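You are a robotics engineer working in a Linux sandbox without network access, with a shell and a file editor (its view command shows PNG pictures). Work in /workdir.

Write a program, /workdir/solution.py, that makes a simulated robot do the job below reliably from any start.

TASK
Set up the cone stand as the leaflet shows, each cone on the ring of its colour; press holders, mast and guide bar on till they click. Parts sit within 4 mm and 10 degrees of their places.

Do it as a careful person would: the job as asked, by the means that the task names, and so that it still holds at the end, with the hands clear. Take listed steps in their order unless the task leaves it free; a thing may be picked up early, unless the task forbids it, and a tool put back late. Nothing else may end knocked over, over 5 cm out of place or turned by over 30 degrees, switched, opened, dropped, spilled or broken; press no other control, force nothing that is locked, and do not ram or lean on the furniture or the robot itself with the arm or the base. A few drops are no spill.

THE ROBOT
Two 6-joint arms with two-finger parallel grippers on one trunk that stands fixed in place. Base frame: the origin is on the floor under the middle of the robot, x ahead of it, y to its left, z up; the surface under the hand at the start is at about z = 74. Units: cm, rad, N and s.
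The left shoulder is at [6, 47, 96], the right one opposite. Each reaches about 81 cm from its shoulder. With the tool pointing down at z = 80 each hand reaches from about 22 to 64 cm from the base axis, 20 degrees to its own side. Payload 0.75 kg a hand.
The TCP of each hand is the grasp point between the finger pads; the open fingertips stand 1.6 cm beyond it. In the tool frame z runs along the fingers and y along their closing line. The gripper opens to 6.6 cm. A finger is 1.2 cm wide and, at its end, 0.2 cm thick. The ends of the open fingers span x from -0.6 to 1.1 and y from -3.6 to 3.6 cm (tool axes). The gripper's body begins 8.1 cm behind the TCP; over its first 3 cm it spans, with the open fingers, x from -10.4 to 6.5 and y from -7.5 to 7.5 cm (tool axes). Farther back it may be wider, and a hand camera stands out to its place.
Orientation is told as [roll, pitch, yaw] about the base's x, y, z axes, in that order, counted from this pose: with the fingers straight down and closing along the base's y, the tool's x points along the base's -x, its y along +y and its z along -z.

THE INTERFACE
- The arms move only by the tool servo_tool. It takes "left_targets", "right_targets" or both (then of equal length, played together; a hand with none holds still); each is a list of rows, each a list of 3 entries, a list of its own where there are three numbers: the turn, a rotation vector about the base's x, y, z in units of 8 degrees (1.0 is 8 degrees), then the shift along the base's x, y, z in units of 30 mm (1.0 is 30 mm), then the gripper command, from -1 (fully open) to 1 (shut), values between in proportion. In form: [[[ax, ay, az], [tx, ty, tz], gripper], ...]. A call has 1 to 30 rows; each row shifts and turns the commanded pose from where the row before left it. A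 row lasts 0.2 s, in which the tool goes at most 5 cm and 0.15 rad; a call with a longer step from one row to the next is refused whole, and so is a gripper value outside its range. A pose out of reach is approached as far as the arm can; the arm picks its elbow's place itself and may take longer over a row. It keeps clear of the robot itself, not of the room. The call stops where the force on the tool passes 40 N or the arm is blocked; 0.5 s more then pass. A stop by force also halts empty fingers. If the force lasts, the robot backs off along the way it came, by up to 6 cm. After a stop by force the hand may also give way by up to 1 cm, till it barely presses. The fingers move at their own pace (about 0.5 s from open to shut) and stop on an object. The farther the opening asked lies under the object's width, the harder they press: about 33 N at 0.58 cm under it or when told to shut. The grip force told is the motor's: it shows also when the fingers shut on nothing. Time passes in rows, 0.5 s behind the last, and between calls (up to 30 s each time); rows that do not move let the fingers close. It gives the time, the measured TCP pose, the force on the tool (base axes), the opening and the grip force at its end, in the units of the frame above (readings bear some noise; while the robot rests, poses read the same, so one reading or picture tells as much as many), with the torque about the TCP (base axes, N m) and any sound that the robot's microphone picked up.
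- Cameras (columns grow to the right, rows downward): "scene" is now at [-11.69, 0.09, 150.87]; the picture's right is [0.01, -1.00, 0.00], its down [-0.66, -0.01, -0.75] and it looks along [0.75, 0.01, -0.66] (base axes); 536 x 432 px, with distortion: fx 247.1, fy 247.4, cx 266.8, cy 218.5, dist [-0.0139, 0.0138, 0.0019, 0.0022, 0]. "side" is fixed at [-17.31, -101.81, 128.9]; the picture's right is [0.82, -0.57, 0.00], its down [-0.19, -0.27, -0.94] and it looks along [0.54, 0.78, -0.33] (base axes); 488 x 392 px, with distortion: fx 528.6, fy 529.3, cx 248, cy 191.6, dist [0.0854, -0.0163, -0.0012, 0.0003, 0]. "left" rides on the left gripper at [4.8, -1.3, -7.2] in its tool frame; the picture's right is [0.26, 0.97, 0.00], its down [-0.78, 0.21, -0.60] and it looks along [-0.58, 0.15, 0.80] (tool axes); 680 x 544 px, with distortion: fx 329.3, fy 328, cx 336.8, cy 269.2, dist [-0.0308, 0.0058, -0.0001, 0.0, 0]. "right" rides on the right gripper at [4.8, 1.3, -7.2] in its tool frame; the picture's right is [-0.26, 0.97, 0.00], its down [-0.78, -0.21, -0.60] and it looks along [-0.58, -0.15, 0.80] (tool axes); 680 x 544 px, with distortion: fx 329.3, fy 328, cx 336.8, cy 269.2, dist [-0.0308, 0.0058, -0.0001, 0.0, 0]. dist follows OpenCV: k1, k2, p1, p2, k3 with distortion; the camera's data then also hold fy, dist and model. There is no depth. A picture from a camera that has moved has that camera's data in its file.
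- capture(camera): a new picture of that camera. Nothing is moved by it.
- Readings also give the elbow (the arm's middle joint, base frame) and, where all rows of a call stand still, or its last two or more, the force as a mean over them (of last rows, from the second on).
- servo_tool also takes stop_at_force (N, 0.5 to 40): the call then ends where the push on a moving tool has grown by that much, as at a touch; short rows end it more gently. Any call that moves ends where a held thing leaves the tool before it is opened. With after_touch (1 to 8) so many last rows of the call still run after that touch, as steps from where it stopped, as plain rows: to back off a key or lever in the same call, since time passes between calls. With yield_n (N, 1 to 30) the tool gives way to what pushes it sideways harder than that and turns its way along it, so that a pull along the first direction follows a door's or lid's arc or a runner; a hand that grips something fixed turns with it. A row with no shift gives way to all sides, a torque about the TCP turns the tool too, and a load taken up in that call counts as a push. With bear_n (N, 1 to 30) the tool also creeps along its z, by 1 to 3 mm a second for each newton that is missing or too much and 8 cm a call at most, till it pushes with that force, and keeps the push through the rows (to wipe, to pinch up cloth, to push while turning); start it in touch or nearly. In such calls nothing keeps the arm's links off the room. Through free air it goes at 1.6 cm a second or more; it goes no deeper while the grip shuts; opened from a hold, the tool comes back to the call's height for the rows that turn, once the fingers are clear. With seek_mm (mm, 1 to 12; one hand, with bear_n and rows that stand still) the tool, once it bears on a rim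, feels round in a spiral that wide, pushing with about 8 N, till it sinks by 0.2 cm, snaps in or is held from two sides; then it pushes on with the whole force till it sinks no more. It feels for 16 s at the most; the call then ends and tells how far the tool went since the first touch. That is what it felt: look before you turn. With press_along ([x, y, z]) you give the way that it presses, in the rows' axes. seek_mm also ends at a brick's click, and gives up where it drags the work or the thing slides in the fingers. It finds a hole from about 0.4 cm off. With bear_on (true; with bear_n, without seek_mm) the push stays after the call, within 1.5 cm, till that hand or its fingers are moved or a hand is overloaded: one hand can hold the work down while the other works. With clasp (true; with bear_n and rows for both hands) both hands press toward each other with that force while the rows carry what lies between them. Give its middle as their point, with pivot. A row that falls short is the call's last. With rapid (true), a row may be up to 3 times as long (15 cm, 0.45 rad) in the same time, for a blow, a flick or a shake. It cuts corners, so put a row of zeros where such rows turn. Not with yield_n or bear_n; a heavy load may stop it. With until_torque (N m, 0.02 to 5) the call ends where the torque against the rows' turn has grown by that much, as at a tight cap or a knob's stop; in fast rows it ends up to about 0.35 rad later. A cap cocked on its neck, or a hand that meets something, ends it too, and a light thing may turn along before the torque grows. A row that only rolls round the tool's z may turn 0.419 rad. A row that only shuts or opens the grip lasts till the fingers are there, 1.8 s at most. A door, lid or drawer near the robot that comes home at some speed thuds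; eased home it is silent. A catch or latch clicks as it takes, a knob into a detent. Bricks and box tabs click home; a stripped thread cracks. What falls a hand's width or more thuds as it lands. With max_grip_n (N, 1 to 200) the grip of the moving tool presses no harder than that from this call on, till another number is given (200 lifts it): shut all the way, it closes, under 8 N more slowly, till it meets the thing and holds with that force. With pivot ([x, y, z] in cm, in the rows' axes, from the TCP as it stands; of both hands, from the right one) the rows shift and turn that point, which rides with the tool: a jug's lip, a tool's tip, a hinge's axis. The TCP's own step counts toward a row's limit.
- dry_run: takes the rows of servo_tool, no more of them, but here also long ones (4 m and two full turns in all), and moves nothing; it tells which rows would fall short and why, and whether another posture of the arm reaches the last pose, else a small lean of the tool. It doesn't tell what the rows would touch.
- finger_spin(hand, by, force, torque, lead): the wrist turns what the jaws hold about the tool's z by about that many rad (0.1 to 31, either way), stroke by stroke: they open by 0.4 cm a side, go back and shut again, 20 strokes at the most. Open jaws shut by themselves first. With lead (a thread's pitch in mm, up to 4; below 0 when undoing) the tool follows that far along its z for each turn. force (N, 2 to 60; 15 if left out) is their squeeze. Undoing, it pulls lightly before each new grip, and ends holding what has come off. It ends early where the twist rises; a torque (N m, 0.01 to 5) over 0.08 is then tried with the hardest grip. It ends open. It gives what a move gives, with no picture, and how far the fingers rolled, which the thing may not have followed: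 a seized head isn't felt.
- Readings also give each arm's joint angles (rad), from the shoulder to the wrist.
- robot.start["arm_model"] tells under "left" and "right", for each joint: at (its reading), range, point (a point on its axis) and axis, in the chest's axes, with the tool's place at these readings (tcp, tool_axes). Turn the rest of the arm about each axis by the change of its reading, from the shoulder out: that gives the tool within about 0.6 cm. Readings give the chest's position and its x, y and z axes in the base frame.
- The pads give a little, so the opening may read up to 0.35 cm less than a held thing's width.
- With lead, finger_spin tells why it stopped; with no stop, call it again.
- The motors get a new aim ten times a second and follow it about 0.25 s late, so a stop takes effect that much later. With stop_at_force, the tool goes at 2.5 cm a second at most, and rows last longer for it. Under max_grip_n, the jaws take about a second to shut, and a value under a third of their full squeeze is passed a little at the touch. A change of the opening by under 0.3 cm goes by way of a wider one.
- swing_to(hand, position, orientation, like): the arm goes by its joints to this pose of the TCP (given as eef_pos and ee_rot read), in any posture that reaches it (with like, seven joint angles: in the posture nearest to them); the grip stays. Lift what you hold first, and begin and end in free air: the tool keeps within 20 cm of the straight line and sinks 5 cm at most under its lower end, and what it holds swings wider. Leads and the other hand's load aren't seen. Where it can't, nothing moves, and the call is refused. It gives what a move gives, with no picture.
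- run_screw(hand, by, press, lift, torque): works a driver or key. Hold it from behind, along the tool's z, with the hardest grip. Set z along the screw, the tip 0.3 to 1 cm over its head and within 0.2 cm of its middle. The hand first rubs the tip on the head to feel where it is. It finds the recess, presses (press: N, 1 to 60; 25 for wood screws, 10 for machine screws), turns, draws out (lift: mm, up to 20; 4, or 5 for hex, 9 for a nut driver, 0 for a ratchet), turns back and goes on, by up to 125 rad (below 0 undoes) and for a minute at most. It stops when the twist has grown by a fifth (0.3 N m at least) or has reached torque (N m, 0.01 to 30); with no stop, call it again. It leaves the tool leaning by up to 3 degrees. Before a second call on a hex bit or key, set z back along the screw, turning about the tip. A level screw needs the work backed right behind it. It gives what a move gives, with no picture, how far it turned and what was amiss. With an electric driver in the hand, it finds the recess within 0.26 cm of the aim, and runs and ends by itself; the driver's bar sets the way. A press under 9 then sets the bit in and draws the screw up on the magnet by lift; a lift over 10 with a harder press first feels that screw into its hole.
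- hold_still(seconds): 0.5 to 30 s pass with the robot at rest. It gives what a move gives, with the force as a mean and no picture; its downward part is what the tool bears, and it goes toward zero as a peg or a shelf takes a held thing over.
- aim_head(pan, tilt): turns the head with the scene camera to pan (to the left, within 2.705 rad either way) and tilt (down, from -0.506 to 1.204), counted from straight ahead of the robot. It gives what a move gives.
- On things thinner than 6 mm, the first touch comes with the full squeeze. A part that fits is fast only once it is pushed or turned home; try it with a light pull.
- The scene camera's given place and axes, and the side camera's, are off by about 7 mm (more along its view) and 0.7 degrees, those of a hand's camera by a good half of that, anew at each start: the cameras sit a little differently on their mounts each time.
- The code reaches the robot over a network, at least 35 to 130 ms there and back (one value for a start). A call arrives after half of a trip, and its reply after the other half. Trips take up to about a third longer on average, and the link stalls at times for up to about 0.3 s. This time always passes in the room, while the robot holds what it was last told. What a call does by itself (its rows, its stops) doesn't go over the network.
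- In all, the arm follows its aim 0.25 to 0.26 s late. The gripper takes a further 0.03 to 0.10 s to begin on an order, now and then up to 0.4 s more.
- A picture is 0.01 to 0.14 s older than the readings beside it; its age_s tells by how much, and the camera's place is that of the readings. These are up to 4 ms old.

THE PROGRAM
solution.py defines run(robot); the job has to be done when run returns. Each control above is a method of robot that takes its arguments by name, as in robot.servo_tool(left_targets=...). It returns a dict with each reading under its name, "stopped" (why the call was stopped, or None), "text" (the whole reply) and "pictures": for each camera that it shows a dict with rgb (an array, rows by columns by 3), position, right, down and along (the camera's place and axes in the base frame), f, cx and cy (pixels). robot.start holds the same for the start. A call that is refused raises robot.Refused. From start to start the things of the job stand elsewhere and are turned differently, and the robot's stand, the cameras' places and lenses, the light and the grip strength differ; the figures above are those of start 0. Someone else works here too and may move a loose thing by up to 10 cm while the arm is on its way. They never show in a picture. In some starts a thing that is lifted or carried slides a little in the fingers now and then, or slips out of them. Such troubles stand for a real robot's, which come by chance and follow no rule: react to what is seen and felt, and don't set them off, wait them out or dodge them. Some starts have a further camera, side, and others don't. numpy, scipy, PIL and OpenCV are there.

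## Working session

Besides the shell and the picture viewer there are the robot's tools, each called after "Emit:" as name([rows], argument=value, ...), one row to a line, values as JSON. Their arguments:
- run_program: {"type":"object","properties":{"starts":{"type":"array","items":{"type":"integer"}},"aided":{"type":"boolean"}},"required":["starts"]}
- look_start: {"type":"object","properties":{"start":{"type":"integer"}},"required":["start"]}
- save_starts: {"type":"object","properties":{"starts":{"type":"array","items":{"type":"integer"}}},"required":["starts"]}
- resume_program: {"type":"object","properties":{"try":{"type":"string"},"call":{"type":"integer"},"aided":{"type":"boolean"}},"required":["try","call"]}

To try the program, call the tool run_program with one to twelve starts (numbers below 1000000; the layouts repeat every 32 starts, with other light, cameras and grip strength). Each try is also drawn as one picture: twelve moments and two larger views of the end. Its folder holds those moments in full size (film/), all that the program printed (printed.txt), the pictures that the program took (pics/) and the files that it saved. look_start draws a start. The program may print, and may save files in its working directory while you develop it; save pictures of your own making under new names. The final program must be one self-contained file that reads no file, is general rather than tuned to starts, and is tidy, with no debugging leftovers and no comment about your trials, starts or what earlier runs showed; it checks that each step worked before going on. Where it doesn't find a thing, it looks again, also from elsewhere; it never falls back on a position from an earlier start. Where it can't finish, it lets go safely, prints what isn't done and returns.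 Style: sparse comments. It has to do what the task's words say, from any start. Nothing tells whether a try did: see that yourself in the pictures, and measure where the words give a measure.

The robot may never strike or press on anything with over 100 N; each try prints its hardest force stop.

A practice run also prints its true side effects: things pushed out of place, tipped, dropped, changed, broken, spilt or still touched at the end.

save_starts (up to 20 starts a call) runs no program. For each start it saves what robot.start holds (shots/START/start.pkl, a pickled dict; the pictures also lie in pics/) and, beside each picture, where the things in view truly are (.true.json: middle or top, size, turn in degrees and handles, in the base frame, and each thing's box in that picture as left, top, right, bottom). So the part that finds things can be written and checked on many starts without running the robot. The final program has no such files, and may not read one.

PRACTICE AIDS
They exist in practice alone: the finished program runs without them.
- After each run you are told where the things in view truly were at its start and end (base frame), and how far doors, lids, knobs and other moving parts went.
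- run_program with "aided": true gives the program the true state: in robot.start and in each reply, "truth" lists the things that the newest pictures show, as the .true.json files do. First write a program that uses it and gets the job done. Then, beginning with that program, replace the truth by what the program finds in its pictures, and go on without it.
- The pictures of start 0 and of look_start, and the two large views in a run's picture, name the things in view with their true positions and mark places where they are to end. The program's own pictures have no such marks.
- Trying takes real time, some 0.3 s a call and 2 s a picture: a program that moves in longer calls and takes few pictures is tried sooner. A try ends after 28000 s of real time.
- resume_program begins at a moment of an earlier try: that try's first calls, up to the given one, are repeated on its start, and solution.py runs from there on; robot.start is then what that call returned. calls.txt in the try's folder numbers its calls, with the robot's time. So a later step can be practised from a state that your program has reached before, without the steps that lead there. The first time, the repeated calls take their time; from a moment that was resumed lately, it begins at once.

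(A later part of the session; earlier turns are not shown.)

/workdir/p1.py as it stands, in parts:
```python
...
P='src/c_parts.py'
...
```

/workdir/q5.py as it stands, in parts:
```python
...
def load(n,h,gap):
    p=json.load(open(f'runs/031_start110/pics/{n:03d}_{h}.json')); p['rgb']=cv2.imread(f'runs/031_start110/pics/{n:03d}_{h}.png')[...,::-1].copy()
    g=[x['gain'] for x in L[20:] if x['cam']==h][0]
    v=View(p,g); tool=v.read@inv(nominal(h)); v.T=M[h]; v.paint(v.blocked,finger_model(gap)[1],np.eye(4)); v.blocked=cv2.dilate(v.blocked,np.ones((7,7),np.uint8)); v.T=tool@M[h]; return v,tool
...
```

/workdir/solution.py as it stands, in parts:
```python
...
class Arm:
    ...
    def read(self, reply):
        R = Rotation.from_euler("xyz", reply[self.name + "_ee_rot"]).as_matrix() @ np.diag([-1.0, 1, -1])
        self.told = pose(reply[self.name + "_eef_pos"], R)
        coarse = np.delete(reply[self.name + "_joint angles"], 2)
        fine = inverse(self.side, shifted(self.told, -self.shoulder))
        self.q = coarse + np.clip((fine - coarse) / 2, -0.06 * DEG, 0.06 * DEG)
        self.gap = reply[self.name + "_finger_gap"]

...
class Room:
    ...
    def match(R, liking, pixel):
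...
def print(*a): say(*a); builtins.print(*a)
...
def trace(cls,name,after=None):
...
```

Emit:
run_program(starts=[180,181,182,183,184,185,186,187], aided=true)

```text
start 180: the program ran to its end; ended at 1131 s after 450 calls; force stops 0; side effects: none; picture: runs/037_start180/film.png
truly, at the start (base frame, cm): overlock cone middle [28.8, -13.6, 80.6], turned 110.0 degrees; overlock cone middle [42.8, 27.3, 80.6], turned -15.0 degrees; overlock cone middle [49.7, -38.6, 76.4], turned -1.0 degrees; overlock cone middle [53.0, 22.0, 80.6], turned -90.0 degrees; cone holder middle [33.3, 33.5, 76.8], turned 74.0 degrees; cone holder middle [55.3, 30.8, 77.4], turned 26.0 degrees; cone holder middle [37.4, -36.1, 76.1], turned 108.0 degrees; cone holder middle [30.7, -22.6, 77.4], turned 76.0 degrees; stand mast middle [37.5, 0.6, 76.6], turned -114.0 degrees; guide bar middle [28.9, 10.8, 76.1], turned -70.0 degrees; cone stand board middle [42.5, 0.5, 75.3], turned -90.0 degrees; stand base middle [48.0, 0.5, 78.3], turned -90.0 degrees; cone stand leaflet middle [72.5, 0.9, 87.3], turned -92.0 degrees
truly, at the end (base frame, cm): overlock cone middle [48.1, 12.2, 83.2], turned -127.0 degrees; overlock cone middle [48.2, 5.1, 83.1], turned -135.0 degrees; overlock cone middle [48.0, -4.6, 83.1], turned 72.0 degrees; overlock cone middle [47.9, -11.7, 83.1], turned 162.0 degrees; cone holder middle [48.2, 12.3, 79.7], turned -68.0 degrees; cone holder middle [48.1, 5.1, 79.6], turned -53.0 degrees; cone holder middle [48.0, -11.7, 79.6], turned 81.0 degrees; cone holder middle [48.0, -4.5, 79.6], turned -45.0 degrees; stand mast middle [48.1, 0.3, 90.3], turned 91.0 degrees; guide bar middle [48.1, 0.3, 102.8], turned -90.0 degrees
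Trouble: a holder slipped out of the hand
Trouble: a holder slipped out of the hand
Trouble: no grip on a holder
Trouble: no grip on a holder
Trouble: no grip on a holder
Trouble: the yellow cone slipped out of the hand
Trouble: the mast slipped out of the hand
The cone stand is set up.
sim 1131 real 1409 cpu 129 looks 114 fmax 14

start 181: the program ran to its end; ended at 1024 s after 411 calls; force stops 0; side effects: none; picture: runs/037_start181/film.png
truly, at the start (base frame, cm): overlock cone middle [62.3, -28.9, 80.6], turned 5.0 degrees; overlock cone middle [40.6, 19.1, 80.6], turned -112.0 degrees; overlock cone middle [49.6, -24.2, 80.6], turned 87.0 degrees; overlock cone middle [53.6, 27.3, 80.6], turned 14.0 degrees; cone holder middle [35.4, 9.0, 76.8], turned -178.0 degrees; cone holder middle [48.1, 37.4, 76.1], turned -141.0 degrees; cone holder middle [41.9, -17.2, 77.4], turned -32.0 degrees; cone holder middle [39.0, -27.3, 77.4], turned 85.0 degrees; stand mast middle [47.5, 0.6, 76.6], turned -115.0 degrees; guide bar middle [41.7, 0.5, 76.3], turned -90.0 degrees; cone stand board middle [52.5, 0.5, 75.3], turned -90.0 degrees; stand base middle [58.0, 0.5, 78.3], turned -90.0 degrees
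truly, at the end (base frame, cm): overlock cone middle [58.2, 12.4, 83.2], turned 157.0 degrees; overlock cone middle [58.2, 5.2, 83.2], turned -23.0 degrees; overlock cone middle [58.1, -4.2, 83.2], turned -149.0 degrees; overlock cone middle [58.1, -11.6, 83.1], turned -141.0 degrees; cone holder middle [58.1, 12.5, 79.7], turned -18.0 degrees; cone holder middle [58.0, 5.3, 79.7], turned 68.0 degrees; cone holder middle [58.0, -4.3, 79.7], turned 90.0 degrees; cone holder middle [58.0, -11.5, 79.6], turned -21.0 degrees; stand mast middle [58.0, 0.5, 90.3], turned 90.0 degrees; guide bar middle [58.0, 0.5, 102.8], turned -90.0 degrees
Trouble: a holder slipped out of the hand
Trouble: a holder slipped out of the hand
Trouble: the green cone slipped out of the hand
Trouble: the mast slipped out of the hand
Trouble: the mast has turned in the hand
Trouble: the guide bar slipped out of the hand
The cone stand is set up.
sim 1024 real 1257 cpu 108 looks 102 fmax 12

start 182: the program ran to its end; ended at 996 s after 410 calls; force stops 0; side effects: none; picture: runs/037_start182/film.png
truly, at the start (base frame, cm): overlock cone middle [61.3, -31.9, 80.6], turned -88.0 degrees; overlock cone middle [56.4, 18.6, 80.6], turned -101.0 degrees; overlock cone middle [51.5, -33.0, 80.6], turned -128.0 degrees; overlock cone middle [44.7, 31.0, 79.3], turned -148.0 degrees; cone holder middle [30.5, 24.4, 76.8], turned 178.0 degrees; cone holder middle [55.9, 27.8, 77.0], turned -173.0 degrees; cone holder middle [39.6, -24.9, 77.4], turned 46.0 degrees; cone holder middle [34.9, -35.3, 77.4], turned 163.0 degrees; stand mast middle [42.5, -4.4, 76.6], turned -127.0 degrees; guide bar middle [36.7, -4.5, 76.3], turned -90.0 degrees; cone stand board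 middle [47.5, -4.5, 75.3], turned -90.0 degrees; stand base middle [53.0, -4.5, 78.3], turned -90.0 degrees
truly, at the end (base frame, cm): overlock cone middle [53.0, 7.6, 83.2], turned -106.0 degrees; overlock cone middle [53.0, 0.5, 83.1], turned -56.0 degrees; overlock cone middle [53.1, -9.3, 83.1], turned -2.0 degrees; overlock cone middle [53.1, -16.5, 83.1], turned -161.0 degrees; cone holder middle [53.0, 7.5, 79.7], turned -51.0 degrees; cone holder middle [53.0, 0.3, 79.6], turned -162.0 degrees; cone holder middle [53.0, -9.3, 79.6], turned -77.0 degrees; cone holder middle [53.0, -16.5, 79.6], turned -76.0 degrees; stand mast middle [53.0, -4.5, 90.3], turned 91.0 degrees; guide bar middle [53.0, -4.5, 102.8], turned -90.0 degrees
Trouble: a holder slipped out of the hand
Trouble: the green cone slipped out of the hand
Trouble: the mast slipped out of the hand
Trouble: the mast has turned in the hand
Trouble: the guide bar slipped out of the hand
The cone stand is set up.
sim 996 real 1214 cpu 109 looks 105 fmax 13

start 183: the program ran to its end; ended at 1134 s after 476 calls; force stops 0; side effects: none; picture: runs/037_start183/film.png
truly, at the start (base frame, cm): overlock cone middle [59.7, -19.2, 80.6], turned 121.0 degrees; overlock cone middle [40.1, 32.9, 80.6], turned -148.0 degrees; overlock cone middle [37.8, -14.1, 80.6], turned -169.0 degrees; overlock cone middle [58.1, 33.1, 80.6], turned -126.0 degrees; cone holder middle [31.0, 36.2, 76.9], turned 157.0 degrees; cone holder middle [49.1, 38.4, 76.8], turned -22.0 degrees; cone holder middle [30.4, -0.2, 76.8], turned 2.0 degrees; cone holder middle [39.1, -27.7, 76.8], turned 119.0 degrees; stand mast middle [42.5, 5.6, 76.6], turned -118.0 degrees; guide bar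 middle [36.7, 5.5, 76.3], turned -90.0 degrees; cone stand board middle [47.5, 5.5, 75.3], turned -90.0 degrees; stand base middle [53.0, 5.5, 78.3], turned -90.0 degrees
truly, at the end (base frame, cm): overlock cone middle [53.0, 17.4, 83.1], turned 103.0 degrees; overlock cone middle [53.0, 10.2, 83.1], turned 96.0 degrees; overlock cone middle [53.0, 0.7, 83.1], turned -25.0 degrees; overlock cone middle [53.1, -6.6, 83.1], turned 129.0 degrees; cone holder middle [53.0, 10.3, 79.6], turned -78.0 degrees; cone holder middle [53.0, 17.5, 79.6], turned -113.0 degrees; cone holder middle [53.0, 0.7, 79.6], turned 87.0 degrees; cone holder middle [53.0, -6.5, 79.6], turned -94.0 degrees; stand mast middle [10.5, -16.5, 5.3], turned -56.0 degrees; guide bar middle [36.7, 5.5, 76.3], turned -90.0 degrees
Trouble: a holder slipped out of the hand
Trouble: a holder slipped out of the hand
Trouble: the yellow cone slipped out of the hand
Trouble: the mast slipped out of the hand
Trouble: the mast wasn't found
Trouble: the mast wasn't found
Trouble: the mast wasn't found
Trouble: the mast wasn't found
Trouble: the mast wasn't found
Trouble: the mast wasn't found
Trouble: the mast wasn't found
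Not fitted: the mast, the guide bar
sim 1134 real 1420 cpu 137 looks 158 fmax 11

start 184: the program ran to its end; ended at 1308 s after 502 calls; force stops 0; side effects: none; picture: runs/037_start184/film.png
truly, at the start (base frame, cm): overlock cone middle [51.1, -17.2, 80.6], turned -98.0 degrees; overlock cone middle [69.8, 36.9, 76.3], turned -87.0 degrees; overlock cone middle [52.8, -34.6, 76.4], turned 177.0 degrees; overlock cone middle [52.3, 33.0, 80.6], turned 74.0 degrees; cone holder middle [61.0, 25.6, 77.4], turned -177.0 degrees; cone holder middle [31.0, 24.5, 76.9], turned -33.0 degrees; cone holder middle [39.8, -18.2, 77.4], turned 180.0 degrees; cone holder middle [64.0, -24.6, 76.9], turned 103.0 degrees; stand mast middle [42.5, 5.6, 76.6], turned -121.0 degrees; guide bar middle [36.7, 5.5, 76.3], turned -90.0 degrees; cone stand board middle [47.5, 5.5, 75.3], turned -90.0 degrees; stand base middle [53.0, 5.5, 78.3], turned -90.0 degrees
truly, at the end (base frame, cm): overlock cone middle [53.1, 17.5, 83.1], turned 71.0 degrees; overlock cone middle [52.9, 10.2, 83.1], turned -54.0 degrees; overlock cone middle [53.1, 0.8, 83.1], turned -51.0 degrees; overlock cone middle [52.9, -6.4, 83.1], turned 137.0 degrees; cone holder middle [53.0, 17.5, 79.6], turned 169.0 degrees; cone holder middle [53.0, 10.3, 79.6], turned 135.0 degrees; cone holder middle [53.0, -6.5, 79.6], turned -25.0 degrees; cone holder middle [53.0, 0.7, 79.6], turned 167.0 degrees; stand mast middle [21.4, 7.0, 5.1], turned -172.0 degrees; guide bar middle [36.7, 5.5, 76.3], turned -90.0 degrees
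Trouble: a holder slipped out of the hand
Trouble: the green cone slipped out of the hand
Trouble: the mast slipped out of the hand
Trouble: the mast wasn't found
Trouble: the mast wasn't found
Trouble: the mast wasn't found
Trouble: the mast wasn't found
Trouble: the mast wasn't found
Trouble: the mast wasn't found
Trouble: the mast wasn't found
Not fitted: the mast, the guide bar
sim 1308 real 1560 cpu 156 looks 167 fmax 13

start 185: the program ran to its end; ended at 1055 s after 434 calls; force stops 0; side effects: ts mast on the floor; picture: runs/037_start185/film.png
truly, at the start (base frame, cm): overlock cone middle [58.0, -21.0, 80.6], turned -90.0 degrees; overlock cone middle [57.0, 29.1, 80.6], turned 65.0 degrees; overlock cone middle [41.0, -18.0, 80.6], turned 60.0 degrees; overlock cone middle [44.0, 37.1, 79.3], turned -170.0 degrees; cone holder middle [33.1, 28.9, 77.4], turned -48.0 degrees; cone holder middle [46.6, 22.0, 77.4], turned -22.0 degrees; cone holder middle [45.0, -34.7, 76.1], turned 150.0 degrees; cone holder middle [33.1, -29.9, 77.4], turned 58.0 degrees; stand mast middle [42.5, 0.6, 76.6], turned -120.0 degrees; guide bar middle [36.7, 0.5, 76.3], turned -90.0 degrees; cone stand board middle [47.5, 0.5, 75.3], turned -90.0 degrees; stand base middle [53.0, 0.5, 78.3], turned -90.0 degrees
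truly, at the end (base frame, cm): overlock cone middle [52.9, 12.4, 83.1], turned -101.0 degrees; overlock cone middle [52.9, 5.2, 83.1], turned 112.0 degrees; overlock cone middle [52.9, -4.3, 83.2], turned -1.0 degrees; overlock cone middle [52.9, -11.4, 83.1], turned -98.0 degrees; cone holder middle [52.9, 5.3, 79.6], turned 143.0 degrees; cone holder middle [52.9, 12.5, 79.6], turned -129.0 degrees; cone holder middle [53.0, -11.5, 79.6], turned -61.0 degrees; cone holder middle [53.0, -4.3, 79.7], turned -1.0 degrees; stand mast middle [22.1, -19.0, 3.2], turned 93.0 degrees; guide bar middle [36.7, 0.5, 76.3], turned -90.0 degrees
Trouble: a holder slipped out of the hand
Trouble: the green cone slipped out of the hand
Trouble: the mast slipped out of the hand
Trouble: the mast wasn't found
Trouble: the mast wasn't found
Trouble: the mast wasn't found
Trouble: the hand missed the mast
Trouble: the mast wasn't found
Trouble: the hand missed the mast
Trouble: the mast wasn't found
Not fitted: the mast, the guide bar
sim 1055 real 1279 cpu 128 looks 138 fmax 13

start 186: the program ran to its end; ended at 1578 s after 618 calls; force stops 0; side effects: none; picture: runs/037_start186/film.png
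truly, at the start (base frame, cm): overlock cone middle [61.8, -33.2, 80.6], turned 162.0 degrees; overlock cone middle [43.2, 29.8, 79.3], turned -2.0 degrees; overlock cone middle [49.4, -35.2, 80.6], turned 35.0 degrees; overlock cone middle [61.3, 21.5, 80.6], turned 75.0 degrees; cone holder middle [38.9, 20.4, 77.4], turned -118.0 degrees; cone holder middle [40.0, 12.9, 77.4], turned -162.0 degrees; cone holder middle [37.0, -27.0, 77.4], turned -167.0 degrees; cone holder middle [31.0, -35.1, 76.9], turned 116.0 degrees; stand mast middle [42.5, -4.4, 76.6], turned -128.0 degrees; guide bar middle [30.2, 10.1, 74.9], turned -90.0 degrees; cone stand board middle [47.5, -4.5, 75.3], turned -90.0 degrees; stand base middle [53.0, -4.5, 78.3], turned -90.0 degrees
truly, at the end (base frame, cm): overlock cone middle [52.9, 7.6, 83.2], turned -108.0 degrees; overlock cone middle [52.9, 0.4, 83.2], turned -179.0 degrees; overlock cone middle [52.9, -9.2, 83.1], turned 131.0 degrees; overlock cone middle [52.9, -16.4, 83.1], turned -70.0 degrees; cone holder middle [53.0, 7.5, 79.7], turned 95.0 degrees; cone holder middle [53.0, 0.3, 79.7], turned -73.0 degrees; cone holder middle [52.9, -16.5, 79.6], turned -155.0 degrees; cone holder middle [53.0, -9.3, 79.6], turned -19.0 degrees; stand mast middle [53.0, -4.5, 90.3], turned 90.0 degrees; guide bar middle [8.3, 18.8, 5.4], turned 3.0 degrees
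Trouble: the hand didn't get to a holder
Trouble: the hand missed a holder
Trouble: the red cone slipped out of the hand
Trouble: the right arm can't reach
Trouble: the guide bar slipped out of the hand
Trouble: the guide bar wasn't found
Trouble: the guide bar wasn't found
Trouble: the guide bar wasn't found
Trouble: the guide bar wasn't found
Trouble: the guide bar wasn't found
Trouble: the guide bar wasn't found
Trouble: the guide bar wasn't found
Not fitted: the guide bar
sim 1578 real 1909 cpu 196 looks 201 fmax 22

start 187: the program ran to its end; ended at 823 s after 337 calls; force stops 0; side effects: none; picture: runs/037_start187/film.png
truly, at the start (base frame, cm): overlock cone middle [70.1, -25.7, 76.4], turned 141.0 degrees; overlock cone middle [49.4, 40.8, 79.3], turned 109.0 degrees; overlock cone middle [50.8, -35.1, 76.4], turned -174.0 degrees; overlock cone middle [59.7, 32.1, 80.6], turned -15.0 degrees; cone holder middle [37.3, 36.4, 77.4], turned 79.0 degrees; cone holder middle [37.0, 22.6, 77.4], turned -10.0 degrees; cone holder middle [34.9, -13.1, 77.4], turned 62.0 degrees; cone holder middle [35.7, -30.1, 76.1], turned 161.0 degrees; stand mast middle [42.5, 5.6, 76.6], turned -118.0 degrees; guide bar middle [36.7, 5.5, 76.3], turned -90.0 degrees; cone stand board middle [47.5, 5.5, 75.3], turned -90.0 degrees; stand base middle [53.0, 5.5, 78.3], turned -90.0 degrees
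truly, at the end (base frame, cm): overlock cone middle [52.9, 17.5, 83.1], turned 2.0 degrees; overlock cone middle [52.9, 10.1, 83.2], turned -16.0 degrees; overlock cone middle [53.0, 0.7, 83.2], turned -139.0 degrees; overlock cone middle [52.8, -6.6, 83.1], turned -106.0 degrees; cone holder middle [53.0, 17.4, 79.6], turned 179.0 degrees; cone holder middle [52.9, 10.2, 79.7], turned -151.0 degrees; cone holder middle [52.9, 0.6, 79.7], turned -173.0 degrees; cone holder middle [52.8, -6.6, 79.6], turned 28.0 degrees; stand mast middle [52.9, 5.4, 90.3], turned -91.0 degrees; guide bar middle [52.9, 5.4, 102.8], turned -91.0 degrees
Trouble: a holder slipped out of the hand
Trouble: the mast slipped out of the hand
The cone stand is set up.
sim 823 real 1047 cpu 90 looks 83 fmax 12
```

```bash
cd /workdir && for r in runs/037_*; do echo $r; grep -B3 "DROP the \(mast\|guide\)" $r/trace.txt | cut -c1-150 | grep "^\[\|DROP"; done; cat src/f_plan.py
```

```text
runs/037_start180
    DROP the mast [37.92  0.69 80.32]
runs/037_start181
[296 t727 r910] hand_over left the mast
    DROP the mast [43.44  3.02 81.52]
    DROP the guide bar [40.99  0.62 81.01]
runs/037_start182
[283 t678 r834] insert right the mast
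    DROP the mast [53.58 -4.57 93.98]
    DROP the guide bar [37.09 -4.51 78.99]
runs/037_start183
[259 t586 r756] hand_over left the mast
    DROP the mast [35.61 -0.36 82.66]
runs/037_start184
[284 t733 r907] hand_over left the mast
    DROP the mast [35.77  4.76 82.35]
runs/037_start185
[257 t640 r799] hand_over left the mast
    DROP the mast [35.75 -1.8  85.28]
runs/037_start186
[282 t693 r847] insert right the mast
    DROP the mast [53.72 -3.86 95.14]
[353 t869 r1101] hand_over left the guide bar
    DROP the guide bar [32.37  9.47 82.74]
runs/037_start187
    DROP the mast [42.32  5.15 79.77]


# ---------------------------------------------------------------- choosing grips and viewpoints

BACK = 7.0
PARKED = np.array([0.0, -0.35, 1.75, 0.0, 1.5, 0.0])


def backed(T, d):
    return T @ pose(-d * EZ)


def best_first(scores, count):
    """Indices of the highest finite scores."""
    order = np.argsort(-scores, axis=None)[:count]
    return [np.unravel_index(i, scores.shape) for i in order if np.isfinite(scores.flat[i])]


def rate_stops(room, arm, tools, gap, bodies, lift, back=BACK, slack=0.0):
    """Scores tool poses that the open hand comes to, or leaves, along its fingers; it must also reach lift higher."""
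    shape, tools = tools.shape[:-2], tools.reshape(-1, 4, 4)
    stops = arm.solve(np.array([backed(tools, k * back) for k in (0, 0.3, 0.65, 1)] + [shifted(tools, lift * EZ)]))
    ease = arm.ease(stops).min(0) + slack
    good = np.flatnonzero((ease > 0) & (np.abs(stops - stops[0]).max((0, 2)) < 0.7))
    clear = np.full(len(tools), 1.0)
    for q, wanted in zip(stops, (0, 0.1, 0.25, 0.4)):
        if len(good):
            clear[good] = np.minimum(clear[good], room.clearance(arm, q[good], gap, bodies) - wanted + 1.5 * slack)
            good = good[clear[good] > 0]
    scores = np.full(len(tools), -np.inf)
    scores[good] = np.sqrt(ease[good]) + 2 * np.sqrt(clear[good]) - 0.1 * np.abs(stops[0, good, 3])
    return scores.reshape(shape)


def rate_picks(room, arm, part, without=()):
    """Scores, by grip and turn, for taking a part from where it lies."""
    kind, bodies = part.kind, room.bodies(without)
    tools = part.T @ kind.turns @ (kind.grips @ pose(-0.4 * ~kind.firm[:, None] * EZ))[:, None]
    scores = rate_stops(room, arm, tools, kind.wide, bodies, 4.5)
    if scores.max() < 0.7:
        scores = rate_stops(room, arm, tools, kind.wide, bodies, 4.5, slack=0.2) - 2
    return scores + kind.likings[:, None] / 2


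def rate_seats(room, arm, part, seat, more=()):
    """Scores, by grip and turn, for lowering a part into a seat and letting go of it."""
    kind = part.kind
    bodies = room.bodies([part]) + [(kind.solids, seat), *more]
    scores = rate_stops(room, arm, seat @ kind.turns @ kind.grips[:, None], kind.narrow, bodies, kind.entry + 2.2, 4.5)
    return scores + np.where(kind.steady, kind.likings / 2, -np.inf)[:, None]


def best_turn(room, arm, part, seat):
    """The turn in which the part, as it is held now, goes best into the seat; None if in none."""
    kind = part.kind
    tools = seat @ kind.turns @ inv(part.local)
    for slack in (0, 0.2):
        scores = rate_stops(room, arm, tools, kind.narrow, room.bodies([part]), kind.entry + 2.2, 4.5, slack)
        if np.isfinite(scores).any():
            return kind.turns[scores.argmax()]
    return None


def plan_handover(room, giver, part, held, wishes):
    """Where to hold a part out and how the other hand takes it: (score, giver's joints, grip, turn), or None.

    held is the giver's grip, wishes are scores for the taker's grips."""
    kind, taker = part.kind, giver.other
    turns = np.arange(0, len(kind.turns), 1 + kind.round)
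    pairs = np.array([(g, t) for g, in best_first(wishes, 600 // len(turns)) for t in turns]).reshape(-1, 2)
    if not len(pairs):
        return None
    grips = kind.turns[pairs[:, 1]] @ kind.grips[pairs[:, 0]]
    mine, theirs = (hand_balls(arm.side, kind.wide) for arm in (giver, taker))
    gaps = np.min([apart(apply(backed(grips, d), theirs[:, :3]), theirs[:, 3] + theirs[:, 4],
                         apply(held, mine[:, :3]), mine[:, 3] + mine[:, 4]) for d in (0, 3)], 0)
    own = np.min([distances([(kind.solids, pose())], apply(backed(grips, d), theirs[:, :3]), 9) - theirs[:, 3] - theirs[:, 4]
                  for d in (0, 3)], (0, 2))
    worth = np.where((gaps > 0.5) & (own > 0.45), wishes[pairs[:, 0]] + np.minimum(gaps, 2.5) / 2, -np.inf)
    chosen = [i for i, in best_first(worth, 60)]
    if not chosen:
        return None
    pairs, grips, worth = pairs[chosen], grips[chosen], worth[chosen]

    base = room.errors.frame()[:3, 3]
    spots = np.c_[room.random.uniform(max(base[0] - 21, 27), base[0] - 3, 2500), room.random.uniform(-14, 14, 2500),
                  room.random.uniform(90, 106, 2500)]
    R = Rotation.from_quat(room.random.normal(size=(2500, 4))).as_matrix()
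    stations = pose(spots - R @ kind.middle, R)
    q = giver.solve(stations @ held)
    ease = np.minimum(giver.ease(q), giver.ease(giver.solve(backed(stations @ held, 5))))
    stations, q, ease, spots = (a[ease > 0.3] for a in (stations, q, ease, spots))
    if not len(q):
        return None
    bodies = room.bodies([part])
    clear = room.clearance(giver, q, kind.wide, bodies, held, kind.shell)
    tools = stations[:, None] @ grips
    taking = np.minimum(taker.ease(taker.solve(tools)), taker.ease(taker.solve(backed(tools, BACK))))
    eyes = (backed(tools, BACK) @ taker.mount)[..., :3, 3]
    sights = unit(tools[..., :3, 3] - eyes)
    behind = eyes[..., 0] + sights[..., 0] * (eyes[..., 2] - BOARD_Z) / np.maximum(-sights[..., 2], 0.01) - base[0]
    before_wood = soft(-sights[..., 2], 0.2, 0.6) * soft(np.abs(behind + 7), 17, 10)
    scores = worth + taking + 0.8 * before_wood + (ease - spots[:, 2] / 20 + 4.5 - 0.15 * np.abs(q[:, 3]))[:, None]
    for s, g in best_first(np.where((taking > 0.3) & (clear > 2.2)[:, None], scores, -np.inf), 40):
        there = room.standing(giver, q[s])
        stops = taker.solve(np.array([backed(tools[s, g], d) for d in (0, 3, BACK)]))
        arms = apart(*(a[:, -11:] if a.ndim > 1 else a[-11:] for a in taker.balls(stops, kind.wide)), *there)
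        if np.ptp(stops, axis=0).max() < 0.7 and arms.min() > 1.5 \
                and room.clearance(taker, stops, kind.wide, bodies).min() > 2:
            return scores[s, g], q[s], pairs[g, 0], pairs[g, 1]
    return None


def plan_rests(room, arm, part, taker, lean):
    """Poses, best first, in which the held part can be put down in a free place, within the taker's reach."""
    kind, count = part.kind, 6000
    rests = np.array([R for R, _ in kind.rests if abs(R[2, 2]) > 0.99 or abs(R[2, 2]) < 0.3])
    upright = rests[:, 2, 2] > 0.99
    spin = room.random.integers(2, size=count) * np.pi if kind is BAR_KIND else room.random.uniform(0, 2 * np.pi, count)
    odds = np.where(upright, 1 / max(upright.sum(), 1), 0.5 / len(rests))
    R = rests[room.random.choice(len(rests), count, p=odds / odds.sum())] @ about(2, spin)
    R = Rotation.from_rotvec(lean * unit(room.random.normal(size=(count, 3)))).as_matrix() @ R
    T = pose(apply(room.board, room.random.uniform([-14, -42, 0], [14, 42, 0], (count, 3))) - R @ kind.middle, R)
    P = apply(T, np.concatenate([piece.points[::2] for piece in part.pieces]))
    T[:, 2, 3] += room.ground(P[:, 0]) - P[..., 2].min(1)
    T = T[arm.ease(arm.solve(T @ inv(part.local))) > 0.1][:700]
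    if not len(T):
        return []
    P = apply(T, kind.shell[:, :3])
    level = np.ptp([room.ground(P + d) for d in ring(1.5, n=4)], axis=(0, 2)) == 0
    free = distances(room.obstacles([part]), P, 5).min(1)
    scores = rate_stops(room, arm, T @ inv(part.local), kind.narrow, room.bodies([part]), 4, 4.5)
    far = np.maximum(np.linalg.norm(P.mean(1) - taker.shoulder, axis=1) - 58, 0)
    scores = np.where(level & (free > 2.8), scores + free / 3 + 2 * T[:, 2, 2] - far / 4, -np.inf)
    return [T[i] for i, in best_first(scores, 14)]


def shove_targets(room, arms, part):
    """For each way along and across a part, the best free shift to where it can be gripped: (score, way, length)."""
    axis, moved = part.T[:3, 1 if part.kind is BAR_KIND else 2], copy.copy(part)
    shell, ghost = apply(part.T, part.kind.shell[:, :3]), copy.copy(room)
    ghost.parts = [moved if p is part else p for p in room.parts]
    for way in about(2, np.arctan2(axis[1], axis[0]) + np.arange(4) * np.pi / 2)[:, :, 0]:
        options = []
        for length in (2, 3, 5, 8, 12, 16):
            gaps = distances(room.obstacles([part]), shell + np.arange(0, length + 0.1, 0.5)[:, None, None] * way, 1).min(1)
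            if gaps.min() < min(gaps[0], 0.8) - 0.2:
                break
            moved.put(shifted(part.T, length * way))
            options.append((max(rate_picks(ghost, arm, moved).max() for arm in arms) - length / 3, length))
        if options and np.isfinite(max(options)[0]):
            yield max(options)[0], way, max(options)[1]


def plan_shove(room, arms, part):
    """How shut fingertips push a part out of a tight place: (arm, the tool's first pose, shift), or None."""
    leans = Rotation.from_rotvec(np.concatenate([ring(lean * DEG, n=12) for lean in (10, 20, 30, 40)])).as_matrix()
    bodies, options = room.bodies([part]), []
    for worth, way, length in shove_targets(room, arms, part):
        R = np.concatenate([leans @ np.stack([np.cross(EZ, closing), closing, -EZ], 1) for closing in (way, -way)])
        line = part.middle - np.arange(0, 15, 0.05)[:, None] * way
        for standoff, _, height in block((-0.1, 0.15, 0.4, 0.9), [0], np.array([0.3, 0.65]) * part.kind.width):
            tip = line[distances([(part.kind.solids, part.T)], line, 1) < standoff][-1]
            tip[2] = room.ground(part.middle) + height
            tools, shift = pose(tip - R @ FINGERTIP, R), (length + standoff) * way
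            for arm in arms:
                stops = arm.solve(np.array([shifted(tools, d) for d in [5 * EZ, *np.linspace(0, shift, 4)]]))
                ease, clear = arm.ease(stops).min(0), np.min([room.clearance(arm, q, 0, bodies) for q in stops], 0)
                scores = np.where((ease > 0) & (clear > -0.1), 0.3 * ease + 2 * np.minimum(clear, 0.3) - R[:, 2, 2], -np.inf)
                options += [(scores[i] + worth + standoff - height, arm, tools[i], shift) for i, in best_first(scores, 1)]
    return max(options, key=lambda option: option[0])[1:] if options else None


def plan_view(room, arm, points, distance, along, insist=1.0, later=None):
    """Joints from which the hand camera sees the points, from about that far and along about that direction.

    later are joints that the other arm will go to meanwhile."""
    target, eye = points.mean(0), arm.mount[:3, 3]
    sight = arm.mount[:3, :3] @ unit(np.array([0, -0.3, 1]))
    heading, tilt, roll, scale = (a.ravel() for a in np.meshgrid(
        np.arange(0, 360, 15), np.arange(0, 91, 15), (0, 60, -60, 120, -120, 180), (0.85, 1, 1.25, 1.6)))
    R = about(2, heading * DEG) @ about(1, np.pi - tilt * DEG) @ about(2, roll * DEG)
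    tools = pose(target - (R @ (eye + (distance * scale)[:, None] * sight)[..., None])[..., 0], R)
    q = arm.solve(tools)
    scores = np.minimum(arm.ease(q), 0.6) + 2 * insist * (R @ sight) @ unit(along) - 2 * np.abs(np.log(scale))
    scores = np.where(arm.ease(q) > 0.1, scores - 0.08 * np.abs(q - arm.q).sum(1), -np.inf)
    chosen = [i for i, in best_first(scores, 500)]
    if not chosen:
        return None
    tools, q, scores = tools[chosen], q[chosen], scores[chosen]
    other = room.standing(arm.other)
    clear = np.minimum(room.clearance(arm, q, arm.span, room.bodies(wary=later is None), other=other),
                       room.clearance(arm, q, arm.span, [], other=room.standing(arm.other, later)))
    if clear.max() < 1.5:
        return None
    tools, q, scores = (a[clear >= min(clear.max(), 2.2)] for a in (tools, q, scores))
    local, eyes = apply(inv(tools), points), apply(tools, [eye])
    C = apply(inv(arm.mount), local)
    seen = (np.abs(C[..., :2]) < C[..., 2:] * [0.9, 0.7]).all(-1)
    for piece in finger_model(arm.span)[1]:
        seen &= ~piece.hides(eye, local.reshape(-1, 3), 0.2).reshape(seen.shape)
    rays = points[:, None] + unit(eyes - points)[:, :, None] * np.r_[1.8:8:1.0, 8.5:0.8 * distance:1.5][:, None]
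    seen &= distances(room.bodies(), rays, 0.5).min(-1) > 0.05
    seen &= apart(rays.reshape(seen.size, -1, 3), 0, other[0], other[1] - 0.3).reshape(seen.shape) > 0
    return q[np.argmax(scores + 5 * seen.mean(1))]
```

```bash
cd /workdir && cat src/c_parts.py
```

```text
# ---------------------------------------------------------------- parts and the ways to grip them

PINCH, FINGERTIP = np.array([[0.29, 0, 0.7], [0.29, 0, 1.6]])


class Kind:
    """A kind of part. Grips are tool poses in the part's frame, turns its symmetries, rests the ways it may lie."""

    def __init__(self, solids, shell, middle, width, length, turns, entry, openings, rests, pinches, clicks=True, leeway=0.25):
        self.solids, self.shell, self.middle = solids, shell, np.array(middle, float)
        self.width, self.length, self.entry, self.clicks, self.leeway = width, length, entry, clicks, leeway
        self.turns, self.round = pose(R=about(2, np.arange(turns) * 2 * np.pi / turns)), turns > 2
        self.wide, self.narrow = openings
        self.rests = [(about(2, heading * DEG) @ about(1, tilt * DEG) @ about(2, roll * DEG), liking)
                      for headings, tilt, roll, liking in rests for heading in headings]
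        points, ways, closings, likings = (np.array(a * 2, float) for a in map(list, zip(*pinches)))
        closings[len(pinches):] *= -1
        likings[len(pinches):] -= 0.5 * self.round
        R = np.stack([np.cross(closings, ways), closings, ways], -1)
        self.grips, self.likings = pose(points - R @ PINCH, R), likings
        self.firm, self.steady = self.is_firm(self.grips), self.is_steady(self.grips)

    def is_firm(self, grip):
        """Whether the pads, and not just the tips, are on the part."""
        return np.min([s.distance(grip[..., :3, 3] + grip[..., :3, :3] @ PINCH) for s in self.solids], 0) < self.leeway

    def is_steady(self, grip):
        """Whether a firm grip is also so near the axis that the part won't swing when it is pressed on."""
        return self.is_firm(grip) & (np.linalg.norm(grip[..., :2, 3] + grip[..., :2, :3] @ PINCH, axis=-1) < 4.3)

    def differ(self, A, B):
        """The angle between two turns of the part, its symmetries aside."""
        if self.round:
            return angle(A[:, 2], B[:, 2])
        return min(np.linalg.norm(turn_of(A @ T[:3, :3] @ B.T)) for T in self.turns)


def round_pinch(height, slant, liking, heading=0, short=0.0):
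    """A pinch on the axis, or so far short of it; slant (degrees) is the fingers' angle from straight down it."""
    R = about(2, heading * DEG)
    return height * EZ - short * R @ EX, R @ about(1, -slant * DEG) @ -EZ, R @ EY, liking


def mast_pinches():
    return [round_pinch(z, slant, -((z - 11) / 8) ** 2 - ((slant - 65) / 60) ** 2 - 3 * short, heading, short)
            for z in (9, 11.5, 14, 16.5, 19) for heading in range(0, 180, 15)
            for slants, short in (((35, 45, 55, 65, 75, 90, 110), 0), ((55, 70, 90), 0.5)) for slant in slants]


def bar_pinches():
    pinches = [([0, 0, 2.1], -EZ, EX, -3)]
    for y in (0, 2.6, -2.6, 3.4, -3.4, 6.4, -6.4, 10.2, -10.2):
        for slant in range(-70, 71, 10):
            way, liking = about(0, slant * DEG) @ -EZ, -0.3 * abs(y) - abs(slant) / 200
            pinches += [([0, y, 1.25 if y else 1.1], way, EX, liking), ([0, y, 1.25 if y else 0.45], -way, EX, liking - 1)]
            if slant % 20 == 0:
                across = about(2, slant * DEG) @ EX
                pinches.append(([0, y, 1.25], across, EZ, liking - 2) if y else ([-0.3, 0, 0.85], across, EZ, liking - 1.5))
    return pinches


HOLDER_KIND = Kind(
    solids=[frustum(2.4, 2.4, 0, 0.28), frustum(1.93, 1.45, 0.28, 4.2)],
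    shell=balls(np.r_[ring(2, 0.3, n=10), ring(1.3, 2.2, n=6), ring(1.1, 3.8, n=6)], 0.45),
    middle=[0, 0, 1.9], width=3.6, length=5.5, turns=24, entry=PIN_HEIGHT, openings=(5.8, 5.0),
    rests=[([0], 0, 0, 1), (range(0, 360, 45), 15, 0, 0.96), (range(0, 360, 30), 29, 0, 0.96),
           (range(0, 360, 15), 103.5, 0, 0.88), ([0], 180, 0, 0.92)],
    pinches=[round_pinch(2.2, slant, -((slant - 33) / 35) ** 2)
             for slant in (0, 15, 25, 35, 42, 49, 56, 65, 90, 115, 140, 170)])

CONE_KIND = Kind(
    solids=[frustum(2.35, 2.35, 0, 0.8), frustum(2.82, 1.92, 0.8, 9.9), frustum(1.15, 1.05, 9.9, 10.6)],
    shell=balls(np.concatenate([ring(2.2 - 0.1 * z, z, n=9) for z in (0.6, 3, 5.5, 8, 10)]), 0.65),
    middle=[0, 0, 4.9], width=4.8, length=11, turns=24, entry=3.9, openings=(6.6, 6.2), clicks=False,
    rests=[([0], 0, 0, 1), (range(0, 360, 45), 16, 0, 0.92), (range(0, 360, 10), 95.7, 0, 0.98)]
    + [(range(0, 360, 20), lean, 0, 0.86) for lean in (42, 68, 120)],
    pinches=[round_pinch(z, slant, -((z - 6.3) / 3.5) ** 2 - ((slant - 50) / 70) ** 2)
             for z in (3.5, 5, 6.5, 8.3) for slant in (0, 20, 35, 45, 55, 65, 75, 85, 100, 112, 122, 131, 140)])

MAST_KIND = Kind(
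    solids=[frustum(0.8, 0.8, 0, 3.7), frustum(0.5, 0.5, 3.7, MAST_LENGTH)],
    shell=balls(np.linspace(0.5, MAST_LENGTH - 0.5, 20)[:, None] * EZ, 0.7),
    middle=[0, 0, MAST_LENGTH / 2], width=1.2, length=MAST_LENGTH, turns=2, entry=FOOT_LENGTH, openings=(3.4, 3.0),
    rests=[(range(0, 360, 4), 90, 90, 1)], pinches=mast_pinches(), leeway=0.6)

BAR_KIND = Kind(
    solids=[Solid(both(0.8), both(1.5), (0, 1.65)), Solid(both(0.65), both(13), (0.85, 1.65))],
    shell=np.r_[balls(np.linspace(-12.5, 12.5, 20)[:, None] * EY + 1.2 * EZ, 0.6), balls(block([0], both(0.8), [0.6]), 0.8)],
    middle=[0, 0, 1.2], width=1.4, length=26, turns=2, entry=TIP_LENGTH, openings=(3.6, 3.4),
    rests=[(range(0, 180, 5), 0, 0, 1), (range(0, 180, 5), 180, 0, 0.97), (range(0, 360, 5), 90, 0, 0.9)],
    pinches=bar_pinches())


class Part:
    """A thing to be fitted. Its pose is kept in the frame of what bears it: a hand, the base or the room."""

    def __init__(self, name, kind, pieces, look):
        self.name, self.kind, self.pieces, self.look = name, kind, pieces, look
        self.bearer = self.local = self.cov = self.seat = self.viewer = self.hint = None
        self.fitted, self.mishaps = False, 0

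    @property
    def known(self):
        return self.local is not None

    @property
    def T(self):
        return self.local if self.bearer is None else self.bearer.frame() @ self.local

    @property
    def middle(self):
        return apply(self.T, self.kind.middle)

    @property
    def loose(self):
        return self.known and self.bearer is None

    def put(self, T, bearer=None):
        self.bearer, self.local = bearer, T if bearer is None else inv(bearer.frame()) @ T

    def blur(self, shift, twist):
        """Adds doubt (cm, degrees) about the middle; cov is that of the origin, in the part's own axes."""
        more = moved_cov(np.linalg.inv(spread(shift, twist)), -self.kind.middle)
        self.cov = more if self.cov is None else self.cov + more

    def suspect(self, T):
        """Notes the place under that pose as one to look at while the part is missing."""
        self.hint = apply(T, self.kind.shell[:, :3]) * [1, 1, 0] + (BOARD_Z + 1) * EZ

    def forget(self):
        if self.known:
            self.suspect(self.T)
        self.bearer = self.local = self.cov = None
        self.fitted = False
```

```bash
cd /workdir && python3 - <<'E'
import glob,re
n=0
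for d in sorted(glob.glob('runs/0*')):
    k=int(d.split('/')[1][:3])
    if k<24 or k==36: continue
    try: s=open(d+'/solution.py').read(); p=open(d+'/printed.txt').read()
    except: continue
    if 'DROPS=' in s or 'RESUME=b' in s: continue
    n+=1
    t=[l.split('Trouble: ')[1] for l in p.splitlines() if 'Trouble' in l]
    if t or 'is set up' not in p: print(d[5:],'OK' if 'is set up' in p else 'FAIL',list(dict.fromkeys(t))[:5])
print(n,'runs')
E
python3 - <<'E'
import pickle,glob,numpy as np
# where the mast and bar are held out for hand-over, relative to the base
import re
for name,i in (('the mast',8),('the guide bar',9)):
    out=[]
    for d in sorted(glob.glob('/workdir/runs/03[37]*')):
        T=open(d+'/trace.txt').read().splitlines(); L=pickle.load(open(d+'/log.pkl','rb'))
        for a,b in zip(T,T[1:]):
            m=re.match(r'\s+look (\d+)',b)
            if 'hand_over' in a and name in a and m:
                l=L[int(m[1])]; P=l['parts'][i]
                if P is None: continue
                c=P@[0,0,12.6 if i==8 else 1.2,1]; ax=P[:3,2 if i==8 else 1]
                out.append(f"B{l['B'][0,3]:.0f} dx{c[0]-l['B'][0,3]:.0f} z{c[2]:.0f} ax{np.abs(ax).round(1)}")
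    print(name,len(out)); print('\n'.join(out))
E
```

```text
024_start1 OK ["the right arm can't reach"]
024_start29 OK ['no free way for the right arm']
024_start8 OK ['the blue cone slipped out of the hand', "the mast wasn't seen in the other hand", 'the guide bar slipped out of the hand']
025_start11 OK ['the hand missed a holder', 'the blue cone slipped out of the hand', "the mast wasn't seen in the other hand"]
025_start24 OK ['the mast slipped out of the hand', "the mast didn't find its seat", 'the guide bar slipped out of the hand']
025_start3 FAIL ["the right arm can't reach", 'the guide bar slipped out of the hand', "the left arm can't reach", "the guide bar didn't click"]
025_start5 OK ['a holder slipped out of the hand']
026_start3 FAIL []
027_start35 OK ['no grip on the guide bar']
027_start50 OK ['the mast has turned in the hand']
027_start55 OK ["the left arm can't reach", 'the guide bar slipped out of the hand']
027_start59 OK ['a holder slipped out of the hand', 'the red cone slipped out of the hand']
028_start64 FAIL ['the mast slipped out of the hand', 'no grip on the mast', 'the hand missed the mast']
028_start65 OK ['the red cone slipped out of the hand', 'the yellow cone slipped out of the hand']
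028_start78 OK ['the mast slipped out of the hand', "the left arm can't reach"]
028_start82 OK ['the guide bar has turned in the hand']
028_start89 OK ['the right arm was stopped: out of reach', "the right arm can't reach"]
029_start0 FAIL ['no grip on the mast', 'the hand missed the mast', "the left arm can't reach", 'the mast has turned in the hand']
029_start1 FAIL ['no grip on the mast', "the mast wasn't seen over its seat", "the mast didn't click", 'the hand missed the mast', "the mast wasn't found"]
029_start15 FAIL ['the mast has turned in the hand']
029_start20 FAIL ['no grip on the mast', 'the mast has turned in the hand']
031_start102 OK ['the right hand was held up', 'the red cone slipped out of the hand']
031_start107 OK ["the mast wasn't where the other hand expected it"]
031_start110 FAIL ["the yellow cone wasn't seen in the other hand", 'the right arm was stopped: stopped in row 7 (right hand): the force on the tool passed its limit at 40 N (the readings are from after the stop); the commanded pose is now the measured one', 'the right arm was stopped: stopped in row 6 (right hand): the force on the tool passed its limit at 40 N (the readings are from after the stop); the commanded pose is now the measured one', 'the yellow cone slipped out of the hand', "the yellow cone wasn't found"]
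031_start131 OK ['no grip on the guide bar']
033_start133 OK ['the red cone slipped out of the hand']
033_start139 OK ['the guide bar slipped out of the hand']
033_start140 OK ['a holder has turned in the hand', 'the hand missed the blue cone']
033_start141 OK ['the guide bar has turned in the hand']
034_start144 OK ["the right arm can't reach"]
034_start147 FAIL []
034_start153 OK ['the hand missed the mast']
035_start157 FAIL ['the blue cone slipped out of the hand', "the blue cone wasn't found"]
035_start164 OK ['the hand missed a holder']
035_start179 OK ["the hand didn't get to the yellow cone"]
99 runs
the mast 10
B58 dx-16 z91 ax[0.  0.1 1. ]
B53 dx-20 z90 ax[0.9 0.3 0.1]
B59 dx-17 z92 ax[0.8 0.3 0.5]
B53 dx-16 z92 ax[0.4 0.2 0.9]
B58 dx-16 z93 ax[0.8 0.1 0.6]
B54 dx-18 z91 ax[0.6 0.3 0.8]
B49 dx-19 z90 ax[0.7 0.7 0.3]
B53 dx-19 z94 ax[0.1 0.1 1. ]
B54 dx-14 z92 ax[0.1 0.4 0.9]
B53 dx-15 z91 ax[0.9 0.2 0.2]
the guide bar 7
B53 dx-17 z92 ax[0.9 0.5 0.1]
B58 dx-14 z92 ax[0.9 0.4 0.3]
B59 dx-18 z91 ax[0.2 0.5 0.8]
B53 dx-17 z91 ax[0.  0.9 0.5]
B58 dx-18 z91 ax[0.9 0.3 0.4]
B54 dx-19 z92 ax[0.9 0.3 0.1]
B57 dx-21 z92 ax[0.9 0.4 0.2]
```

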